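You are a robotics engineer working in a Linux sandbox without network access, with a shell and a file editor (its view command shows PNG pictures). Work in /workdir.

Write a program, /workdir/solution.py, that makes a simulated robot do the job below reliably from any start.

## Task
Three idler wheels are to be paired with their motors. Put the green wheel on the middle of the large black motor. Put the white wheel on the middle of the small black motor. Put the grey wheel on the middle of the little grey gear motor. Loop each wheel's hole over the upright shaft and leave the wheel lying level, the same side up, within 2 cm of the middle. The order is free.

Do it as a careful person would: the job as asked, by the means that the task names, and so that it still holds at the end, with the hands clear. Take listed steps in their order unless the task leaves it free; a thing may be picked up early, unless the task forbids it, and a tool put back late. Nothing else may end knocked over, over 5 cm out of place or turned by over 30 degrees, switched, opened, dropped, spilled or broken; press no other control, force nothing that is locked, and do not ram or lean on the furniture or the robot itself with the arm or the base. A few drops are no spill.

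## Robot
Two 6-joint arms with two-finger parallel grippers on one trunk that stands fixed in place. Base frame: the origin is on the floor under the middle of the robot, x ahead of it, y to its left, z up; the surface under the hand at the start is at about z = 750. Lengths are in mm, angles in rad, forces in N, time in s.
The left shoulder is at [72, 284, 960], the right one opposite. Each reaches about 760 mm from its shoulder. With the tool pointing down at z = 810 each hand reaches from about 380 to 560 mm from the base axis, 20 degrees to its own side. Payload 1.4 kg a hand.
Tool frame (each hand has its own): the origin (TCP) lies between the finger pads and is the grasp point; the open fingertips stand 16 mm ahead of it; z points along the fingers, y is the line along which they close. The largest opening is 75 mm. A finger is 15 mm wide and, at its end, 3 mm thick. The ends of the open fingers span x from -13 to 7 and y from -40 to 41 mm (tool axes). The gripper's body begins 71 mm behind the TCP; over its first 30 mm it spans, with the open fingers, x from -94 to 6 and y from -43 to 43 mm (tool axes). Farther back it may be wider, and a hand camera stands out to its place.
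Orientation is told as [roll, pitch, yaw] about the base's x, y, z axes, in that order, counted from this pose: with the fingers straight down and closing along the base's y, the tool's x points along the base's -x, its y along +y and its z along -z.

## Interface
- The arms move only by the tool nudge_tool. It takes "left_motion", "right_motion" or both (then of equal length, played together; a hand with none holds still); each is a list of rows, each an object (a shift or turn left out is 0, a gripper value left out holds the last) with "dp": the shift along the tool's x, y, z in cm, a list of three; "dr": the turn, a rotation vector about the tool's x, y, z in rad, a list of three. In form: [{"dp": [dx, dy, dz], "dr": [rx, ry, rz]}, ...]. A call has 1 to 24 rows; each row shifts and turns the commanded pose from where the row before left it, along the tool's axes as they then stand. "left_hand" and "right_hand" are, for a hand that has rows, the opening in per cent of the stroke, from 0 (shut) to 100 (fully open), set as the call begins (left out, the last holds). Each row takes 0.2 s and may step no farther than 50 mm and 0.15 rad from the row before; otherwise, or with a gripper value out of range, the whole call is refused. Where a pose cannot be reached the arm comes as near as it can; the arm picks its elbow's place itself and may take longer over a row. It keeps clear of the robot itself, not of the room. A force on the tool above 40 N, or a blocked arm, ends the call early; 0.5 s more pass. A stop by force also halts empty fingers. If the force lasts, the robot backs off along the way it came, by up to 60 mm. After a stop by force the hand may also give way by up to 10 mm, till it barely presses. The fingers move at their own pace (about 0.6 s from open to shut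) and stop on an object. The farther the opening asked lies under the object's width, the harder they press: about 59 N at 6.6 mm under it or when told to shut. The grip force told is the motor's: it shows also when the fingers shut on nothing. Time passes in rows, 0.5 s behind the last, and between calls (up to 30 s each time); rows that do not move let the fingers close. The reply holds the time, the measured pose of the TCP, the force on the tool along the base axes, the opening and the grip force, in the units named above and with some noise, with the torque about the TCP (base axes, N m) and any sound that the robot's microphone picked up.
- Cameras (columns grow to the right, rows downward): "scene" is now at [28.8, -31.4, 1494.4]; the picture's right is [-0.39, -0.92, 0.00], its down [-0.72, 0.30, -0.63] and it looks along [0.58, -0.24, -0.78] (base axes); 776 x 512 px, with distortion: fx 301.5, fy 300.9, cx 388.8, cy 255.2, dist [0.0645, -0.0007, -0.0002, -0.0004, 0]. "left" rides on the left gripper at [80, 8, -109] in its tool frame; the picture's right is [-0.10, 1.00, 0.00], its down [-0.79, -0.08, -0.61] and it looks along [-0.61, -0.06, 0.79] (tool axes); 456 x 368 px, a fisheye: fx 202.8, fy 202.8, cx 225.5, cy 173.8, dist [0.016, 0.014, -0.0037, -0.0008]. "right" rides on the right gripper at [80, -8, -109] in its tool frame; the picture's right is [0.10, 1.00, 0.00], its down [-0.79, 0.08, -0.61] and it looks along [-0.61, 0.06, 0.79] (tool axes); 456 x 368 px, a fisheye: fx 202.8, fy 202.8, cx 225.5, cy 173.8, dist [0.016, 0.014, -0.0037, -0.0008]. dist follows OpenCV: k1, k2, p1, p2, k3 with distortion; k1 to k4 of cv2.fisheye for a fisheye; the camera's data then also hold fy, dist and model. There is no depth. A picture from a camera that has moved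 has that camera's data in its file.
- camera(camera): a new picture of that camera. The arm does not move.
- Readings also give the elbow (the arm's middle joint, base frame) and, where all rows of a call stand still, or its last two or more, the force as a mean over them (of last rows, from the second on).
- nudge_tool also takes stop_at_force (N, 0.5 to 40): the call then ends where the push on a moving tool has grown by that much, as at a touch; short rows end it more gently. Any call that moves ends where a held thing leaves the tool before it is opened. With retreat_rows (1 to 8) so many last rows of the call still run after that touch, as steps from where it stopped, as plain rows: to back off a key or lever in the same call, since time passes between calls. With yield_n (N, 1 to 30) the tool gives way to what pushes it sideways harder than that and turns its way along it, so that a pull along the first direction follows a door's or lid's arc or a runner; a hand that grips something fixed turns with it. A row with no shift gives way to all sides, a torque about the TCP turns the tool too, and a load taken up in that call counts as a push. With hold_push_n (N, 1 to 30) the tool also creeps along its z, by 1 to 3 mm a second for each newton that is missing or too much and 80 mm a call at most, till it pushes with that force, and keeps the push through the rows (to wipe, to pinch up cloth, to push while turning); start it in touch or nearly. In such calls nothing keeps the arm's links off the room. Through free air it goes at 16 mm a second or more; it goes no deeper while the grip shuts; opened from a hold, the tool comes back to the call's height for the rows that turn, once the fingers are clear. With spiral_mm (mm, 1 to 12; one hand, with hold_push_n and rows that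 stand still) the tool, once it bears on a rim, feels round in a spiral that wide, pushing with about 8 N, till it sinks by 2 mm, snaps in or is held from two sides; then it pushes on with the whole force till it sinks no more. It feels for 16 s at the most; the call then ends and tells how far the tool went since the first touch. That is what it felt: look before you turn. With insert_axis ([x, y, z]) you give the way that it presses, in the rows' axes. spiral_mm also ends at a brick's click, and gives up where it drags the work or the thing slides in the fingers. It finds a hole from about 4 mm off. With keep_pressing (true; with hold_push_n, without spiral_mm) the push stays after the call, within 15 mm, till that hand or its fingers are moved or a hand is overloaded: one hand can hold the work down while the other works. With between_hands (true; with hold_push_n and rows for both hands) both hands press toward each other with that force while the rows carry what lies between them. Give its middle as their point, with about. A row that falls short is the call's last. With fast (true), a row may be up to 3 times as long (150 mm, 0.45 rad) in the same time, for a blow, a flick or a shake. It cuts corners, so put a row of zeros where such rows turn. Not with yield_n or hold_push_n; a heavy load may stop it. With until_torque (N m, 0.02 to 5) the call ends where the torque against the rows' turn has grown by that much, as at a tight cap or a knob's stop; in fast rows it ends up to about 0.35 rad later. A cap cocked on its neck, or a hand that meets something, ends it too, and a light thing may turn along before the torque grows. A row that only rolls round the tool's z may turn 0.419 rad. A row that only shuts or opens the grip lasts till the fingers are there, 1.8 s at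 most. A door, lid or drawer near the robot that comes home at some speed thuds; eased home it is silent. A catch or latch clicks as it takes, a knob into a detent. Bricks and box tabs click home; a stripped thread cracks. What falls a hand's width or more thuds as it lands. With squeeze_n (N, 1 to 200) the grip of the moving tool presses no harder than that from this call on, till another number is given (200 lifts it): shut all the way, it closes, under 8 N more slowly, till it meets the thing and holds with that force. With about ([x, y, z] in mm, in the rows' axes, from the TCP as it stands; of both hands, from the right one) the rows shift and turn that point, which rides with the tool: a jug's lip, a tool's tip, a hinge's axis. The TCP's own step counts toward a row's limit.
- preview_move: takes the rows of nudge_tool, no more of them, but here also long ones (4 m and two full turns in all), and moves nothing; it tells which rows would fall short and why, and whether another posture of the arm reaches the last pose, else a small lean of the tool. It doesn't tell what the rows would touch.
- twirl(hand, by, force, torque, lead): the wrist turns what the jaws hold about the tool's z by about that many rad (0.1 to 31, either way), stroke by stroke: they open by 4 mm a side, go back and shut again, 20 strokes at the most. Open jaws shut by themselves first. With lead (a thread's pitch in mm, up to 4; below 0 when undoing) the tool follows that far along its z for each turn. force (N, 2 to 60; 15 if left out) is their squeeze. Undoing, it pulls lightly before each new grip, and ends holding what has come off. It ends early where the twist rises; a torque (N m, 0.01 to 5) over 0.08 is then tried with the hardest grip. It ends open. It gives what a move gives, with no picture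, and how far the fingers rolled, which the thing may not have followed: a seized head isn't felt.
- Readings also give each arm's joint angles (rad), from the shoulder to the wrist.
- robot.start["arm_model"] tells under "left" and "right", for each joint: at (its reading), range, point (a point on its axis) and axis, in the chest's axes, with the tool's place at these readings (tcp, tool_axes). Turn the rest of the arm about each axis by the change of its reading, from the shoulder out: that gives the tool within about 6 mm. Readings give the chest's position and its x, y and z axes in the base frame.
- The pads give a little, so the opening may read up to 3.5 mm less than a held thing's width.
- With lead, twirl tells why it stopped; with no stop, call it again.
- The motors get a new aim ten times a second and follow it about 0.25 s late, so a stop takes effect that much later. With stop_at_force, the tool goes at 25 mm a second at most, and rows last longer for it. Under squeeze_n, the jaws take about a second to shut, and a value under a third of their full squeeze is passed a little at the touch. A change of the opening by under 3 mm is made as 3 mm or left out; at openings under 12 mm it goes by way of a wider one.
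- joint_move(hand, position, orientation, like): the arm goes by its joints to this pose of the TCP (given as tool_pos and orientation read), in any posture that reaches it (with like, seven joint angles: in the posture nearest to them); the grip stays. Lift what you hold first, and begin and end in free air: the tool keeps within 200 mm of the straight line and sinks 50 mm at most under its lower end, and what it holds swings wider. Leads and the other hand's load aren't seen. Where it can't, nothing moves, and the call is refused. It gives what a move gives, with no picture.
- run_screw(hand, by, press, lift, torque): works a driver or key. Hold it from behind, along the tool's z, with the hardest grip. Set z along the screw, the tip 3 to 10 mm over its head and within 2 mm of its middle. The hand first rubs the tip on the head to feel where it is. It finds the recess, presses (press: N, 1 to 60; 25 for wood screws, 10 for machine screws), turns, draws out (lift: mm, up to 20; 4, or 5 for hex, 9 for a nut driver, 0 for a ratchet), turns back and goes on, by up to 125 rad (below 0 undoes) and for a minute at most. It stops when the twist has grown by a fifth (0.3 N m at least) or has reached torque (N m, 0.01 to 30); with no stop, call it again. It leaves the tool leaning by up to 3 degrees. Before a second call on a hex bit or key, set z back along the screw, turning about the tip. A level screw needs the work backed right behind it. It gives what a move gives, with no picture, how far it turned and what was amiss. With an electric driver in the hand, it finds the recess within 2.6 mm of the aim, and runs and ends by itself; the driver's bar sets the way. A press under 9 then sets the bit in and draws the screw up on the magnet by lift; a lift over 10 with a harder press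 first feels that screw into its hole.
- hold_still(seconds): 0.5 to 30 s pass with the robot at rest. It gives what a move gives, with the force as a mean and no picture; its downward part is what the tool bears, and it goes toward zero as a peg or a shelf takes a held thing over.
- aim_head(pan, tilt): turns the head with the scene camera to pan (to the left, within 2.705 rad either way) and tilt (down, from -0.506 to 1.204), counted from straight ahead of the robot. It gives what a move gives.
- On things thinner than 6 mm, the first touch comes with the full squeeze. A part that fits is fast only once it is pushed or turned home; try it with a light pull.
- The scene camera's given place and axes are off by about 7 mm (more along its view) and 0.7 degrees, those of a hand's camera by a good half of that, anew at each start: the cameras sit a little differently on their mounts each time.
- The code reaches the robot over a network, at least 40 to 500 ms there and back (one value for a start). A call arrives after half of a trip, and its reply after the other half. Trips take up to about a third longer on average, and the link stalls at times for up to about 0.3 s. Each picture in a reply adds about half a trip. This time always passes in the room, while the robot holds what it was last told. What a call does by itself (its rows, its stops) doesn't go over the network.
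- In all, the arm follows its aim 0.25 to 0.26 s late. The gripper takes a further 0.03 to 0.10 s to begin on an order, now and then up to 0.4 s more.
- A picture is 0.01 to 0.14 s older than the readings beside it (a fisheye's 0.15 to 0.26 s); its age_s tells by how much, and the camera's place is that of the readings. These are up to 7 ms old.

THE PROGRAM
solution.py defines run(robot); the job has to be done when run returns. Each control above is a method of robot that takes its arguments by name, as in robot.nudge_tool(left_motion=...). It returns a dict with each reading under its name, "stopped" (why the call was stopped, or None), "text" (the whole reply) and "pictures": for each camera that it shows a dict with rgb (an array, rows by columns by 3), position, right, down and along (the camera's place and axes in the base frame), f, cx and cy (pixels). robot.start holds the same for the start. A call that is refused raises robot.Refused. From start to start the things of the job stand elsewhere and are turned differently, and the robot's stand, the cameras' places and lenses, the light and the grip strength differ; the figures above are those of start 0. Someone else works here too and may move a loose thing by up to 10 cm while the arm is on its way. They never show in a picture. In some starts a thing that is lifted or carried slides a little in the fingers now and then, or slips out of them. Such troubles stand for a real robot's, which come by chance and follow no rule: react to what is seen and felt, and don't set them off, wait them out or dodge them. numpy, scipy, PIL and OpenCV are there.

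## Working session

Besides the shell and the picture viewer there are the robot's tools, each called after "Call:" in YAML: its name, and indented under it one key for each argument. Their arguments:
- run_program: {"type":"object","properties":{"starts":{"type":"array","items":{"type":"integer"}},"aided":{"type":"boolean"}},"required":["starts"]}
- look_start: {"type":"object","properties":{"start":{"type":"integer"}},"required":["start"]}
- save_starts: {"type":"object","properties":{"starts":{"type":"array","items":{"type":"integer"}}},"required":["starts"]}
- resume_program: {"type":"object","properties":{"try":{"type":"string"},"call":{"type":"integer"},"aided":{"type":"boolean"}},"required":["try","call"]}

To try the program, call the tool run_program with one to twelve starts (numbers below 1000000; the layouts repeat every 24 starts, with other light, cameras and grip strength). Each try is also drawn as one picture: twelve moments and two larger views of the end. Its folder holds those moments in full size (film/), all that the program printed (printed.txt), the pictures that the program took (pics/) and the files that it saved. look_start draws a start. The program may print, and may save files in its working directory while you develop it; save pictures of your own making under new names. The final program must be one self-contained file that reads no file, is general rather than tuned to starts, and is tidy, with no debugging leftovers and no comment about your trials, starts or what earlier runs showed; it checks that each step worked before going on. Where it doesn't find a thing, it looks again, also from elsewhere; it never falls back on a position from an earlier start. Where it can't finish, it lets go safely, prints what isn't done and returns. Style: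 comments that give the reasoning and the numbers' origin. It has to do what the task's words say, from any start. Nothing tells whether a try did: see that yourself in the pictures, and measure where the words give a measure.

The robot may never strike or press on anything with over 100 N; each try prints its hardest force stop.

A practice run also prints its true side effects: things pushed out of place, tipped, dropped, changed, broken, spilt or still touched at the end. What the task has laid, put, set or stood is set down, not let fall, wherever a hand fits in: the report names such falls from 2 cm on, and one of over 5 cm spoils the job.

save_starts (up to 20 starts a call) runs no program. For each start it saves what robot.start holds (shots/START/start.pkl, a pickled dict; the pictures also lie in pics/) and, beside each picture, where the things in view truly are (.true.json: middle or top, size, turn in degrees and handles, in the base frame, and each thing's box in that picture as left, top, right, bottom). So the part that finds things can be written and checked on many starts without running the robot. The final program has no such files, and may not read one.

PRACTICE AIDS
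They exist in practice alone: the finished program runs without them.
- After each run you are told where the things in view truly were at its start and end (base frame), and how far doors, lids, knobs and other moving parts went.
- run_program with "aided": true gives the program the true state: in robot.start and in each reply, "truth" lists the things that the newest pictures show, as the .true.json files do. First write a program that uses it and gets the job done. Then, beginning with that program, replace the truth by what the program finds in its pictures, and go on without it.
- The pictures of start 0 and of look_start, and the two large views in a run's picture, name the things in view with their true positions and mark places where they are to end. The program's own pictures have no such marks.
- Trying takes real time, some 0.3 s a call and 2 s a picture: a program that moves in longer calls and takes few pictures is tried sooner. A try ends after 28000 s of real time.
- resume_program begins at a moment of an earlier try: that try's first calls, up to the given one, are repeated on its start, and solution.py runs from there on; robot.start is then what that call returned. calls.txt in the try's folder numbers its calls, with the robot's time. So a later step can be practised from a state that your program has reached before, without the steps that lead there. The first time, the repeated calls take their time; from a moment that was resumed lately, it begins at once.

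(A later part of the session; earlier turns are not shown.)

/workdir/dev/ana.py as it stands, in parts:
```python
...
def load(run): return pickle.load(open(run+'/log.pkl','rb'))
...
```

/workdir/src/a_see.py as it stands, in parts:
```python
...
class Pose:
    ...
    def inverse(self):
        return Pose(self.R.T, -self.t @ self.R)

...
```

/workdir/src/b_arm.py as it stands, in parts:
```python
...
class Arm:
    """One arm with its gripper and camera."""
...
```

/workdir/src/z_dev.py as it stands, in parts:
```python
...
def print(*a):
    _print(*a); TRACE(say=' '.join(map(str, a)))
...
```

```bash
cd /workdir && cat src/d_job.py src/z_dev.py; cat dev/mk.sh
```

```text
# ------------------------------------------------------------------- the job

# A part in full view scores 0.4 or more in Picture.find, other things 0.2 at most.
FOUND = 0.25
HEAD_VIEWS = ((0.0, 0.9), (0.45, 0.85), (-0.45, 0.85))  # pan and tilt
SQUEEZE = 45.0  # N; holds a wheel firmly against a push on its hole


class Job:
    def __init__(self, robot):
        self.robot, self.bench = robot, Bench()
        self.arms = [Arm(robot, "left"), Arm(robot, "right")]
        self.wheel = self.pitch = self.grip = None  # what is held, and its pose in the tool's frame

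    # -- finding the parts

    def head_picture(self):
        return Picture(self.robot.camera(camera="scene")["pictures"]["scene"])

    def loose_parts(self):
        return [part for part in PARTS if part not in self.bench.finished]

    def spot(self, picture, parts):
        """Poses of those parts that a picture shows; no two may share a place."""
        finds = [(score, part, seen.pose) for part in parts
                 for score, seen in picture.find(part, self.bench.grid) if score > FOUND]
        poses = {}
        for _, part, pose in sorted(finds, key=lambda find: -find[0]):
            others = [p.t for p in poses.values()] + [self.bench.places[p] for p in self.bench.finished]
            if part not in poses and all(length((pose.t - other)[:2]) > 35 for other in others):
                poses[part] = pose
        return poses

    def note(self, part, pose):
        self.bench.places[part] = at_height(pose.t[:2], BENCH)

    def survey(self):
        """Map the bench with the head; look further for what it does not show."""
        for arm in self.arms:
            arm.park()
        self.robot.aim_head(pan=HEAD_VIEWS[0][0], tilt=HEAD_VIEWS[0][1])
        self.robot.hold_still(seconds=0.5)
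        picture = self.head_picture()
        self.check_finished(picture)
        poses = self.spot(picture, self.loose_parts())
        for part, pose in poses.items():
            self.note(part, pose)
        for part, place in self.bench.places.items():
            picture.hide(part, poses.get(part, Pose(np.eye(3), place)))
        self.bench.map_obstacles(picture)
        views = self.further_views()
        while missing := [part for part in PARTS if part not in self.bench.places]:
            if (picture := next(views, None)) is None:
                break
            for part, pose in self.spot(picture, missing).items():
                self.note(part, pose)
        for arm in self.arms:
            arm.park()

    def further_views(self):
        for pan, tilt in HEAD_VIEWS[1:] + HEAD_VIEWS[:1]:
            self.robot.aim_head(pan=pan, tilt=tilt)
            self.robot.hold_still(seconds=0.5)
            yield self.head_picture()
        for arm in self.arms:
            for bearing in (0.2, -0.3, -0.8):  # from its own side across the middle
                arm.travel(arm.from_shoulder((bearing * np.sign(arm.shoulder[1]), SWING_RADIUS, BENCH + 200),
                                             grip_pose(0.25).R))
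                yield arm.look()
            arm.park()

    def check_finished(self, picture):
        """Follow the finished pairs, and reopen one that has come apart."""
        for wheel, motor in MOTOR_OF.items():
            if wheel not in self.bench.finished:
                continue
            places = self.bench.places
            seen = [s.pose.t for score, s in picture.find(wheel, self.bench.grid, motor.seat) if score > FOUND / 2]
            if any(length((place - places[wheel])[:2]) < 20 for place in seen):
                continue
            bare = any(score > FOUND for score, _ in picture.find(motor, self.bench.grid))
            if bare:
                print(f"The {wheel.name} is no longer on the {motor.name}.")
                self.bench.finished -= {wheel, motor}
                del places[wheel], places[motor]
            elif seen:
                places[wheel], places[motor] = seen[0], at_height(seen[0][:2], BENCH)

    def find_near(self, picture, part, stance):
        """The part's pose in a hand picture, if it still stands at the stance."""
        found = picture.find(part, Grid(stance.place, 140, 140))  # things are moved by 10 cm at most
        if not found or found[0][0] < FOUND:
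            del self.bench.places[part]
            return None
        pose = found[0][1].pose
        if length((pose.t - stance.place)[:2]) > 45:  # more than the cameras disagree
            print(f"The {part.name} has been moved.")
            self.note(part, pose)
            return None
        return pose

    def track(self, picture, part, pose, reach, **doubts):
        seen = picture.follow(part, pose, reach, **doubts)
        if seen.quality < 0.5:
            raise OutOfSight(part)
        return seen.pose

    def others_moved(self, ignored):
        """Look with the head whether the parts round about still stand as mapped."""
        moved = False
        for part, pose in self.spot(self.head_picture(), [p for p in self.loose_parts() if p is not self.wheel]).items():
            if part not in ignored and length((pose.t - self.bench.places.get(part, pose.t))[:2]) > 30:
                print(f"The {part.name} has been moved.")
                self.note(part, pose)
                moved = True
        return moved

    # -- taking a wheel

    def pick(self, wheel, stance):
        arm = stance.arm
        arm.travel(stance.look)
        pose = self.find_near(arm.look(), wheel, stance)
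        if pose is None or self.others_moved({wheel}):
            raise Setback(f"the bench has changed on the way to the {wheel.name}")

        def gripping(height):
            return heading_frame(pose.t, stance.heading, pose.up) @ stance.grip.shifted(height * UP)

        # Short steps at the end: the arm follows each only to a few millimetres.
        for height, step in ((50, 25), (20, 12), (6, 8), (0, 5), (0, 5), (0, 5), (0, 5)):
            arm.move(gripping(height), step)
            pose = self.track(arm.look(), wheel, pose, 14)
            ahead, aside, above = (arm.tool.t - gripping(0).t) @ turn(stance.heading * UP)
            # The pads are 15 mm wide, the rim 12 high, the jaws 19 wider than the wheel.
            if abs(ahead) < 3 and abs(aside) < 4.5 and above < 2.5:
                break
        else:
            self.bench.failed.append(stance)
            raise Setback(f"the fingers did not get round the {wheel.name}")
        arm.set_fingers(0, squeeze_n=SQUEEZE)
        self.wheel, self.pitch, self.grip = wheel, stance.pitch, arm.tool.inverse() @ pose
        self.bench.failed.append(stance)
        self.look_at_load(arm, 14)
        self.bench.failed.pop()
        del self.bench.places[wheel]

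    def look_at_load(self, arm, reach=8):
        """A hand picture with the held wheel measured anew, as it may slide, and hidden."""
        if not arm.holds_wheel:
            raise Setback(f"the {self.wheel.name} is not in the fingers")
        picture = arm.look()
        pose = self.track(picture, self.wheel, arm.tool @ self.grip, reach, tilt_doubt=0.15)
        self.grip = arm.tool.inverse() @ pose
        picture.hide(self.wheel, pose)
        return picture

    def holding_at(self, stance, place, up):
        """The tool's pose that has the held wheel's hole at a place, lying as planned."""
        forward = np.cross([0, 1, 0], self.grip.up)
        forward /= length(forward)
        held = Pose(np.c_[forward, np.cross(self.grip.up, forward), self.grip.up], self.grip.t)
        tilt = Pose(turn([0, -stance.tilt, 0]), [0, 0, 0])
        return heading_frame(place, stance.heading, up) @ tilt @ held.inverse()

    # -- putting it on its motor

    def carry_to(self, motor, stance):
        """Bring the wheel before its motor, wherever that now stands;
        returns the stance and the motor's pose."""
        arm = stance.arm
        for _ in range(4):
            arm.travel(stance.look)
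            pose = self.find_near(self.look_at_load(arm, 14), motor, stance)
            if pose is not None and not self.others_moved({motor}):
                return stance, pose
            if motor not in self.bench.places:
                arm.withdraw()
                for picture in (self.head_picture(), self.look_at_load(arm, 14)):
                    if motor not in self.bench.places and (poses := self.spot(picture, [motor])):
                        self.note(motor, poses[motor])
            if motor not in self.bench.places:
                break
            options = self.bench.stances(arm, self.bench.places[motor], motor, [self.pitch], {motor})
            if not options or options[0].cost > 15:
                break
            stance = options[0]
        raise Setback(f"the {motor.name} is not to be reached with this grip")

    def thread(self, motor, stance, pose):
        """Lower the wheel over the shaft onto its seat; returns the motor's pose."""
        arm, shaft = stance.arm, motor.height - motor.seat
        for height, step in ((45, 20), (28, 10)):
            arm.move(self.holding_at(stance, pose @ [motor.shaft_x, 0, motor.height + height], pose.up), step)
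            pose = self.track(self.look_at_load(arm), motor, pose, 14)
        side = turn(stance.heading * UP)[:, 1]
        # A tilted wheel meets the motor's edge before its hole is down.
        down_at = 1.0 + 0.55 * motor.radius * stance.tilt
        pressed, tries, waits = 0.0, 0, 0
        for _ in range(90):
            way = pose @ [motor.shaft_x, 0, motor.seat] - (arm.tool @ self.grip).t
            left = -way @ pose.up
            aside = way + left * pose.up
            over = left - shaft
            touching = abs(over) < 2 or left < down_at + 4
            pressed = max(pressed + left, 0) if touching else 0.0
            TRACE(tries=tries, over=over, left=left, aside=aside @ turn(stance.heading * UP), pressed=pressed)
            if left < down_at or (over < -2 and pressed > 6.5):
                return pose
            if pressed > 6.5:
                tries += 1
                if tries == 8:
                    break
                arm.rise(arm.tool.t[2] + 26)
                pressed, waits = -1e3, 0
            else:
                shift = 0.7 * aside * (not touching)
                if over > 9:
                    down = min(over - 5, 7)
                    if over < 24 and abs(aside @ side) > 0.45 * motor.play and waits < 8:
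                        down, waits = 0.5, waits + 1
                        shift += 0.4 * np.sign(aside @ side) * side
                elif over > 2 and length(aside) > 0.7 * motor.play:
                    down = 1.5
                elif over > -2:
                    down = max(over, 0) + 3.5
                else:
                    down = min(left + 1, 10)
                arm.move(arm.tool.shifted(shift - down * pose.up), 5)
                pressed += down - left
            pose = self.track(self.look_at_load(arm), motor, pose, 8, tilt_doubt=0.05 if over > 22 else 0.01,
                              yaw_doubt=0.3 if over > 22 else 0.03)
        self.bench.failed.append(stance)
        raise Setback(f"the {self.wheel.name} did not go over the shaft")

    def let_go(self, arm):
        arm.set_fingers(100)
        self.wheel = None

    def place(self, wheel, stance):
        motor, arm = MOTOR_OF[wheel], stance.arm
        for last_try in (False, False, True):
            stance, pose = self.carry_to(motor, stance)
            try:
                pose = self.thread(motor, stance, pose)
                break
            except OutOfSight as reason:
                if last_try or reason.part is not motor:
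                    raise
                print(f"The {motor.name} is no longer where it stood.")
        self.let_go(arm)
        arm.rise(arm.tool.t[2] + 35)
        seat = pose.shifted(pose.R @ [motor.shaft_x, 0, motor.seat])
        lying = self.track(arm.look(), wheel, seat, 14, tilt_doubt=0.15)
        TRACE(lying=seat.inverse() @ lying.t, tilt=angle_between(lying.up, seat.up))
        if length(lying.t - seat.t) > 12 or angle_between(lying.up, seat.up) > 0.15:
            raise Setback(f"the {wheel.name} does not lie level on the {motor.name}")
        self.bench.finished |= {wheel, motor}
        self.bench.places[wheel] = self.bench.places[motor] + pose.R @ [motor.shaft_x, 0, 0] + motor.seat * UP
        print(f"The {wheel.name} lies on the {motor.name}.")

    # -- the whole

    def lay_down(self, arm):
        """Set the held wheel on bare bench, by feel."""
        stance = next(self.bench.free_spots(arm, self.wheel, self.pitch), None)
        if stance is None:
            raise Setback(f"no room to lay the {self.wheel.name} down")
        arm.travel(stance.look)
        arm.move(self.holding_at(stance, stance.frame @ [0, 0, 30], UP), 15)
        arm.send([{}] * 20, hold_push_n=3, insert_axis=(-UP @ arm.tool.R).tolist())
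        self.note(self.wheel, stance.frame)
        self.let_go(arm)

    def free_hands(self):
        for arm in self.arms:
            if self.wheel and arm.holds_wheel:
                self.lay_down(arm)
            elif arm.gap < 70:
                arm.rise(BENCH + 95)
                self.let_go(arm)

    def next_plan(self):
        """The wheel that is easiest now, with its two stances."""
        ready = [wheel for wheel, motor in MOTOR_OF.items() if wheel not in self.bench.finished
                 and wheel in self.bench.places and motor in self.bench.places]
        plans = [(wheel, *plan) for wheel in ready for arm in self.arms for plan in self.bench.plans(arm, wheel)]
        for wheel, pick, put in sorted(plans, key=lambda plan: plan[1].cost + plan[2].cost)[:30]:
            if all(stance.arm.can_go(stance.look, stance.low) for stance in (pick, put)):
                return wheel, pick, put
        return None

    def work(self):
        for _ in range(14):
            try:
                self.free_hands()
                self.survey()
                plan = self.next_plan()
                if plan is None:
                    return
                wheel, pick, put = plan
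                TRACE(wheel=wheel.name, arm=pick.arm.side, pitch=pick.pitch, turns=[s.heading - s.arm.bearing(s.place) for s in (pick, put)], tilt=put.tilt, cost=[pick.cost, put.cost], r=[length(s.place[:2] - s.arm.shoulder) for s in (pick, put)])
                self.pick(wheel, pick)
                self.place(wheel, put)
            except (Setback, self.robot.Refused) as reason:
                print(f"Setback: {reason}.")


def run(robot):
    job = Job(robot)
    job.work()
    for wheel, motor in MOTOR_OF.items():
        if wheel not in job.bench.finished:
            print(f"Not done: the {wheel.name} is not on the {motor.name}.")


# ---- development wrapper
import pickle, traceback
LOG = []
def TRACE(**k):
    LOG.append(('trace', k, {}))
    with open('trace.txt', 'a') as f:
        f.write(f'{len(LOG)} ' + ' '.join(f'{n}={v if isinstance(v, str) else np.round(v, 2)}' for n, v in k.items()) + '\n')
_print = print
def print(*a):
    _print(*a); TRACE(say=' '.join(map(str, a)))
class Spy:
    def __init__(s, r): s._r = r; s.start = r.start; s.Refused = r.Refused; LOG.append(('start', {}, r.start))
    def __getattr__(s, n):
        def f(**k):
            r = getattr(s._r, n)(**k); LOG.append((n, k, r)); return r
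        return f
_run = run
def run(robot):
    try: _run(Spy(robot))
    except Exception: _print(traceback.format_exc()[-900:])
    finally: pickle.dump(LOG, open('log.pkl', 'wb'))
#!/bin/bash
cd /workdir; cat src/a_see.py src/b_arm.py src/c_plan.py src/d_job.py $1 src/z_dev.py > solution.py; python3 -c "import ast;ast.parse(open('solution.py').read())"
```

View /workdir/start0/pics/000_scene.png

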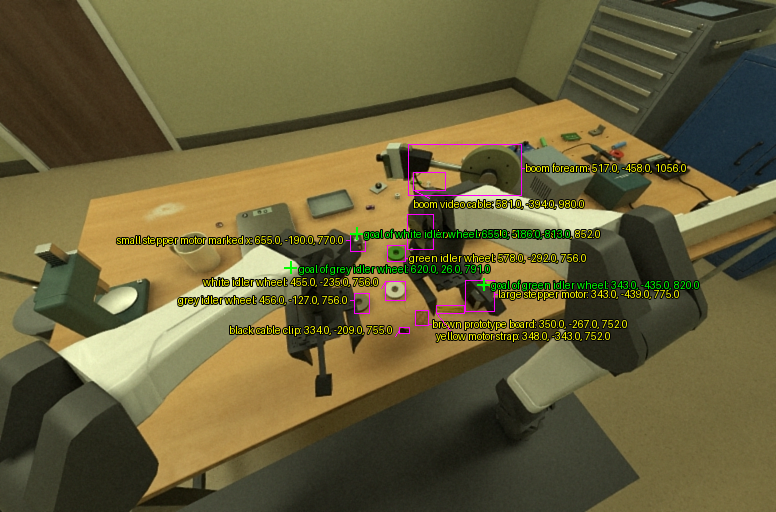

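```bash
cd /workdir && ls dev runs shots | head -120; cat dev/sum.py; cat dev/tplan.py; cat dev/ana.py
```

```text
dev:
all.pkl
ana.py
base.py
boom.py
bore.py
boxerr.py
bundle.sh
cal0.pkl
cal0.py
cal1.pkl
cal1.py
cam.py
close.py
col.py
crops.png
crops.py
edge.py
errm.py
exp2.py
exp3.py
exp4.py
exp5.py
exp6.py
exp7.py
exp8.py
fit1.py
fr2.py
fric.py
kin.py
logm.py
m0.png
m1.png
mk.sh
mont.py
mot.py
par.json
reach.py
rep.py
rep2.py
rep3.py
res4.pkl
sum.py
summ.py
surv.py
tarm.py
tfind.py
tfind2.py
tplan.py
ttip.py
ttip2.py
vis.py
zoom.py

runs:
003_start2
004_start2
005_start2
006_start24
006_start27
007_start14
007_start19
007_start20
007_start7
008_start10
008_start19
009_start10
009_start8
010_start8
011_start20
012_start0
012_start14
012_start3
012_start7
013_start3

shots:
0
1
10
11
12
13
14
15
16
17
18
19
2
20
21
22
23
3
4
5
6
7
8
9
import sys; sys.path.insert(0,'dev')
from ana import *
for run in sys.argv[1:]:
    log=load(run); print('==',run[5:]); line=''
    for i,(n,k,r) in enumerate(log):
        if n!='trace': continue
        if 'wheel' in k: print(f" {i} {k['wheel'][:5]} {k['arm'][0]} p{k['pitch']:.2f} t{k['tilt']} turn{np.round(k['turns'],1)} c{np.round(k['cost'],1)} r{np.round(k['r'])}"); st=0
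        elif 'over' in k: st+=1; lastk=k
        elif 'lying' in k: print(f"   steps {st} tries {lastk['tries']} left {lastk['left']:.1f} lying {np.round(k['lying'],1)} tilt {k['tilt']:.2f}")
        elif 'say' in k and 'lies on' not in k['say']: print('  ',i,k['say'][:200])
import sys; sys.path.insert(0,'dev')
from tfind import *
for f in 'b_arm','c_plan','d_job': exec(open(f'src/{f}.py').read())
class R:
    def aim_head(s,**k): pass
    def hold_still(s,**k): pass
    def camera(s,camera): return s.pic
Arm.park=lambda s:None
ims=[]
for run in sys.argv[1:]:
    log=pickle.load(open(run+'/log.pkl','rb')); rb=R(); rb.start=log[0][2]
    rb.pic=[r for n,k,r in log if n=='camera' and k['camera']=='scene'][0]
    j=Job(rb); t0=time.time(); j.survey(); b=j.bench
    im=np.dstack([np.clip(b.to_bulk*3,0,255),np.clip(b.to_clutter*10,0,255),np.clip(b.to_edge*3,0,255)]).astype(np.uint8)
    for p,x in b.places.items(): cv2.circle(im,(int((x[1]+700)/2),int((x[0]-160)/2)),int(p.radius/2),(0,0,0),1)
    ims.append(im[::-1,::-1])
    for w in MOTOR_OF:
        pl=sorted([p for a in j.arms for p in b.plans(a,w)],key=lambda p:p[0].cost+p[1].cost)
        if not pl: print(run,w.name,'NONE'); continue
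        pick,put=pl[0]
        print(run[5:],w.name,pick.arm.side,'pitch',round(pick.pitch,2),'turns',np.round([s.heading-s.arm.bearing(s.place) for s in(pick,put)],2),'tilt',put.tilt,'cost',np.round([pick.cost,put.cost],1),'r',np.round([length(s.place[:2]-s.arm.shoulder) for s in(pick,put)]))
    print(round(time.time()-t0,1),'s')
if len(ims)%2: ims.append(ims[0]*0)
cv2.imwrite('dev/m0.png',np.vstack([np.hstack(ims[i:i+2]) for i in range(0,len(ims),2)])[:,:,::-1])
import sys; sys.path.insert(0,'dev')
from tfind import *
exec(open('src/b_arm.py').read())
MOT={w.name:m for w,m in MOTOR_OF.items()}
def load(run): return pickle.load(open(run+'/log.pkl','rb'))
def shaft_xy(tr,mname):
    T={t['name']:t for t in tr}
    for n,t in T.items():
        if 'shaft' in n and n.split()[0]==mname.split()[0]: return np.array(t['pivot'][:2])
    t=[t for t in tr if NAME.get(t['name'])==mname]
    return (truepose(t[0])@[P[mname].shaft_x,0,0])[:2] if t else None
def threads(run):
    log=load(run); last=None; out=[]
    for i,(n,k,r) in enumerate(log):
        if 'left_tool_pos' in r: last=r
        if n=='camera': pic=r
        if n=='trace' and 'wheel' in k: w=k['wheel']; side=k['arm']
        if n=='trace' and 'over' in k:
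            tr=pic.get('truth',[]); tw=[t for t in tr if NAME.get(t['name'])==w]; s=shaft_xy(tr,MOT[w].name)
            a=np.array(Rotation.from_euler('xyz',last[side+'_orientation']).as_matrix()[:,1]); hd=np.arctan2(-a[0],a[1])
            true=np.r_[(np.r_[s-tw[0]['centre'][:2],0]@turn(hd*UP))[:2],tw[0]['centre'][2]-756-MOT[w].seat] if tw and s is not None else np.full(3,np.nan)
            out.append((i,w,side,k,true,pic))
    return out
if __name__=='__main__':
  for run in sys.argv[1:]:
    g={}
    for i,w,side,k,true,pic in threads(run): g.setdefault((w,side,'hi' if k['over']>15 else 'lo'),[]).append(np.r_[k['aside'][:2],k['left']]-true)
    for key,v in g.items(): print(run[5:],key,len(v),np.nanmean(v,0),np.nanstd(v,0))
```

```bash
cd /workdir && cat dev/boom.py | head -40; cat dev/tfind.py | head -40; python3 - <<'E'
import sys; sys.path.insert(0,'dev')
from ana import *
log=load('runs/012_start14')
class R: start=log[0][2]
a=Arm(R,'right')
np.set_printoptions(precision=2,suppress=True)
print(a.points, a.axes, a.ranges, a.home, a.home_tool.t, sep='\n')
print(a.home_tool.inverse()@a.points)
for t in log[0][2]['truth']: print({k:v for k,v in t.items() if k!='box'})
E
```

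```text
import json,numpy as np,pickle
names=['green idler wheel','large stepper motor','white idler wheel','small stepper motor marked x','grey idler wheel','small gear motor']
ALL={}
for s in range(24):
    T={}
    for c in ['scene','left','right']:
        for t in json.load(open(f'shots/{s}/pics/000_{c}.true.json'))['things']: T[t['name']]=t
    ALL[s]=T
    b=None
    if 'boom turntable' in T: b=np.array(T['boom turntable']['pivot'][:2])
    elif 'boom signal wire' in T: b=np.array(T['boom signal wire']['centre'][:2])+[23,-25]
    P=np.array([T[n]['centre'][:2] for n in names])
    D=np.linalg.norm(P[:,None]-P,axis=2)+np.eye(6)*999; i,j=np.unravel_index(D.argmin(),D.shape)
    print(s,b,[(n.split()[0]+n.split()[1][0],(p-b).astype(int).tolist()) for n,p in zip(names,P) if b is not None and np.linalg.norm(p-b)<230],'closest',i,j,int(D.min()))
pickle.dump(ALL,open('dev/all.pkl','wb'))
import os; os.environ['OMP_NUM_THREADS']='1'; os.environ['OPENBLAS_NUM_THREADS']='1'
import sys,pickle,json,glob,time
sys.path.insert(0,'src'); from a_see import *
np.set_printoptions(precision=2,suppress=True,linewidth=200)
NAME={'green idler wheel':'green wheel','white idler wheel':'white wheel','grey idler wheel':'grey wheel','large stepper motor':'large motor','small stepper motor marked x':'small motor','small gear motor':'gear motor'}
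P={p.name:p for p in PARTS}
def truepose(t):
    n=NAME[t['name']]; y=np.radians(t['yaw']); c=np.array(t['centre'],float); c[2]=t['foot_top_z'][0]
    if n=='gear motor': y+=np.pi/2; c[:2]+=(2.2-3.96)*np.array([np.cos(y),np.sin(y)])
    elif 'motor' in n: c[:2]-=4.5*np.array([np.cos(y),np.sin(y)])
    return Pose(turn(y*UP),c)
if __name__=='__main__':
  sets=[]
  for run in sorted(glob.glob('runs/00[67]*')):
    for n,k,r in pickle.load(open(run+'/log.pkl','rb')):
        if n=='camera' and k['camera']=='scene': sets.append((run[5:],r['pictures']['scene'],r['truth']))
  for s in range(24):
    sets.append((str(s),pickle.load(open(f'shots/{s}/start.pkl','rb'))['pictures']['scene'],json.load(open(f'shots/{s}/pics/000_scene.true.json'))['things']))
  g=Grid((500,0),340,700)
  for tag,p,tr in sets:
    t0=time.time(); pic=Picture(p); T={NAME[t['name']]:t for t in tr if t['name'] in NAME}; out=''
    for part in PARTS:
        f=pic.find(part,g); t=T.get(part.name); tp=truepose(t).t if t else np.zeros(3)
        good=[(s,x) for s,x in f if length(x.pose.t-tp)<25]; bad=[s for s,x in f if length(x.pose.t-tp)>=25]
        out+=' | '+(f'{good[0][0]:.2f} q{good[0][1].quality:.2f} e{length(good[0][1].pose.t[:2]-tp[:2]):2.0f}' if good else '--    box     ' if t and 'box' in t else '              ')+f' {max(bad+[0]):.2f}'
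    print(f'{tag:12}',out,f'{time.time()-t0:.1f}')
[[  59.9 -299.8  919.2]
 [  75.8 -312.   960.1]
 [  92.9 -325.1 1223.2]
 [ 292.7 -478.5 1237.9]
 [ 324.4 -502.8 1164.1]
 [ 293.  -479.2 1128.6]]
[[ 0.    0.    1.  ]
 [ 0.61  0.79  0.  ]
 [ 0.61  0.79  0.  ]
 [ 0.61  0.79  0.  ]
 [-0.79  0.61 -0.01]
 [-0.   -0.01 -1.  ]]
[[-2.58  3.02]
 [-1.54  2.06]
 [ 0.03  3.05]
 [-1.54  1.54]
 [ 0.03  3.11]
 [-2.06  2.06]]
[-0.65  0.08  1.67  1.38  1.58 -0.65]
[ 248.9 -480.7  997.6]
[[ 189.43  181.31   76.41]
 [ 173.54  168.66   35.65]
 [ 156.72  152.4  -227.29]
 [ -43.51   -0.61 -240.36]
 [ -75.36  -23.92 -166.3 ]
 [ -43.94    0.03 -131.06]]
{'name': 'green idler wheel', 'centre': [614.0, -263.0, 756.0], 'size': [56.0, 55.0, 12.0], 'yaw': -139.0, 'tilt': 0, 'foot_top_z': [750.0, 762.0]}
{'name': 'large stepper motor', 'centre': [348.0, -209.0, 775.0], 'size': [66.0, 57.0, 51.0], 'yaw': -98.0, 'tilt': 0, 'foot_top_z': [750.0, 801.0]}
{'name': 'white idler wheel', 'centre': [338.0, 19.0, 756.0], 'size': [56.0, 55.0, 12.0], 'yaw': -169.0, 'tilt': 0, 'foot_top_z': [750.0, 762.0]}
{'name': 'small stepper motor marked x', 'centre': [576.0, 30.0, 770.0], 'size': [51.0, 42.0, 40.0], 'yaw': -8.0, 'tilt': 0, 'foot_top_z': [750.0, 790.0]}
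{'name': 'grey idler wheel', 'centre': [609.0, 125.0, 756.0], 'size': [56.0, 55.0, 12.0], 'yaw': -114.0, 'tilt': 0, 'foot_top_z': [750.0, 762.0]}
{'name': 'small gear motor', 'centre': [491.0, 43.0, 763.0], 'size': [44.0, 36.0, 27.0], 'yaw': 11.0, 'tilt': 0, 'foot_top_z': [750.0, 777.0]}
{'name': 'boom upper link', 'centre': [512.0, -489.0, 987.0], 'moves': 'turns', 'axis': [-0.77, 0.63, 0.0], 'pivot': [581.0, -386.0, 876.0], 'now': -0.0, 'shut_open': [0.0, 20.0]}
{'name': 'boom forearm', 'centre': [517.0, -458.0, 1056.0], 'moves': 'turns', 'axis': [-0.77, 0.63, 0.0], 'pivot': [498.0, -487.0, 1056.0], 'now': 0.0, 'shut_open': [0.0, 25.0]}
{'name': 'bottle cap', 'centre': [310.0, -750.0, 966.0], 'size': [32.0, 32.0, 36.0], 'yaw': 90.0, 'tilt': 0, 'foot_top_z': [947.0, 984.0]}
{'name': 'boom signal wire', 'centre': [535.0, -383.0, 980.0], 'corners': [[514.0, -406.0, 995.0], [526.0, -442.0, 979.0], [584.0, -344.0, 964.0], [584.0, -344.0, 964.0]], 'top_z': 995.0}
{'name': 'boom servo wire', 'centre': [547.0, -388.0, 966.0], 'corners': [[527.0, -444.0, 976.0], [527.0, -444.0, 976.0], [586.0, -345.0, 962.0], [586.0, -345.0, 962.0]], 'top_z': 987.0}
{'name': 'water bottle', 'centre': [310.0, -750.0, 854.0], 'size': [72.0, 72.0, 209.0], 'yaw': 90.0, 'tilt': 0, 'foot_top_z': [750.0, 959.0]}
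{'name': 'black cable clip', 'centre': [405.0, -54.0, 755.0], 'size': [26.0, 12.0, 9.0], 'yaw': 63.0, 'tilt': 0, 'foot_top_z': [750.0, 759.0]}
{'name': 'boom video cable', 'centre': [581.0, -394.0, 980.0], 'corners': [[532.0, -446.0, 971.0], [532.0, -446.0, 971.0], [594.0, -340.0, 1036.0], [594.0, -340.0, 1036.0]], 'top_z': 1036.0}
{'name': 'large stepper motor shaft', 'centre': [349.0, -205.0, 809.0], 'moves': 'turns', 'axis': [0.0, 0.0, 1.0], 'pivot': [349.0, -205.0, 801.0], 'now': 0.0, 'shut_open': [0.0, 360.0]}
{'name': 'boom turntable', 'centre': [557.0, -399.0, 852.0], 'moves': 'turns', 'axis': [0.0, 0.0, 1.0], 'pivot': [558.0, -408.0, 801.0], 'now': -0.0, 'shut_open': [0.0, 20.0]}
```

```bash
cd /workdir && python3 - <<'E'
import pickle,numpy as np
A=pickle.load(open('dev/all.pkl','rb'))
for s,T in A.items():
    out=[]
    for n,t in T.items():
        if 'foot_top_z' in t and t['foot_top_z'][1]>790 and 'motor' not in n:
            c=np.array(t['centre'][:2]); d=min(np.linalg.norm(c-[60,300]),np.linalg.norm(c-[60,-300]))
            out.append(f"{n}{c.astype(int).tolist()} h{t['foot_top_z'][1]-750:.0f} d{d:.0f}")
    b=T.get('boom turntable',{}).get('pivot')
    print(s,b,'; '.join(out))
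E
```

```text
0 [558.0, -408.0, 801.0] 
1 None bottle cap[360, -700] h234 d500; water bottle[360, -700] h209 d500
2 None 
3 None 
4 None bottle cap[410, -750] h234 d570; water bottle[410, -750] h209 d570
5 [608.0, -358.0, 801.0] 
6 [608.0, -408.0, 801.0] 
7 None 
8 [658.0, -458.0, 801.0] water bottle[410, -800] h209 d610
9 [608.0, -408.0, 801.0] 
10 [608.0, -458.0, 801.0] bottle cap[360, -800] h234 d583
11 [608.0, -458.0, 801.0] 
12 [608.0, -358.0, 801.0] 
13 None 
14 [558.0, -408.0, 801.0] bottle cap[310, -750] h234 d515; water bottle[310, -750] h209 d515
15 [608.0, -458.0, 801.0] 
16 None 
17 None bottle cap[310, -800] h234 d559; water bottle[310, -800] h209 d559
18 [608.0, -408.0, 801.0] 
19 None 
20 [558.0, -458.0, 801.0] 
21 None bottle cap[360, -700] h234 d500; water bottle[360, -700] h209 d500
22 [558.0, -408.0, 801.0] 
23 None bottle cap[310, -700] h234 d472; water bottle[310, -700] h209 d472
```

```bash
cd /workdir && ls runs/012_start14 runs/012_start14/pics | head -30; python3 dev/tplan.py runs/011_start20 runs/012_start0 runs/012_start14 runs/012_start3 runs/012_start7
```

```text
runs/012_start14:
calls.txt
film
film.png
log.pkl
pics
printed.txt
solution.py
trace.txt

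runs/012_start14/pics:
000_left.json
000_left.png
000_right.json
000_right.png
000_scene.json
000_scene.png
006_scene.json
006_scene.png
013_left.json
013_left.png
014_scene.json
014_scene.png
016_left.json
016_left.png
018_left.json
018_left.png
021_left.json
021_left.png
023_left.json
011_start20 green wheel right pitch 0.56 turns [0. 0.] tilt 0.0 cost [0. 0.] r [384. 326.]
011_start20 white wheel right pitch 0.56 turns [0. 0.] tilt 0.0 cost [0. 0.] r [297. 500.]
011_start20 grey wheel right pitch 0.56 turns [0. 0.] tilt 0.0 cost [0.  0.1] r [382. 502.]
6.5 s
012_start0 green wheel right pitch 0.72 turns [-1.25  0.  ] tilt 0.0 cost [4.  0.1] r [513. 304.]
012_start0 white wheel right pitch 0.64 turns [0. 0.] tilt 0.0 cost [0. 0.] r [396. 604.]
012_start0 grey wheel left pitch 0.8 turns [0. 0.] tilt 0.0 cost [0.4 0.9] r [574. 619.]
5.8 s
012_start14 green wheel right pitch 0.48 turns [0. 0.] tilt 0.0 cost [0.1 0.1] r [560. 307.]
012_start14 white wheel right pitch 0.72 turns [0. 0.] tilt 0.0 cost [0.  0.1] r [424. 613.]
012_start14 grey wheel left pitch 0.64 turns [0. 0.] tilt 0.0 cost [0.1 0. ] r [585. 512.]
5.1 s
012_start3 green wheel left pitch 0.64 turns [0. 0.] tilt 0.0 cost [0. 0.] r [544. 519.]
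012_start3 white wheel left pitch 0.56 turns [0. 0.] tilt 0.0 cost [0. 0.] r [353. 475.]
012_start3 grey wheel left pitch 0.4 turns [0. 0.] tilt 0.0 cost [0.  0.3] r [186. 476.]
5.0 s
012_start7 green wheel right pitch 0.56 turns [-0.25  0.  ] tilt 0.0 cost [0.1 0. ] r [417. 235.]
012_start7 white wheel right pitch 0.56 turns [0. 0.] tilt 0.0 cost [0. 0.] r [405. 522.]
012_start7 grey wheel left pitch 0.64 turns [0. 0.] tilt 0.0 cost [0. 0.] r [386. 556.]
5.5 s
```

```bash
cd /workdir && python3 - <<'E'
import cv2,numpy as np
ims=[cv2.imread(f'runs/{r}/pics/006_scene.png') for r in ['012_start14','012_start3']]
import glob
ims=[cv2.imread(sorted(glob.glob(f'runs/{r}/pics/*_scene.png'))[1]) for r in ['012_start14','012_start3','012_start7','011_start20']]
cv2.imwrite('dev/m1.png',np.vstack([np.hstack(ims[:2]),np.hstack(ims[2:])]))
E
```

```text
[ WARN:0@0.027] global loadsave.cpp:275 findDecoder imread_('runs/012_start3/pics/006_scene.png'): can't open/read file: check file path/integrity
```

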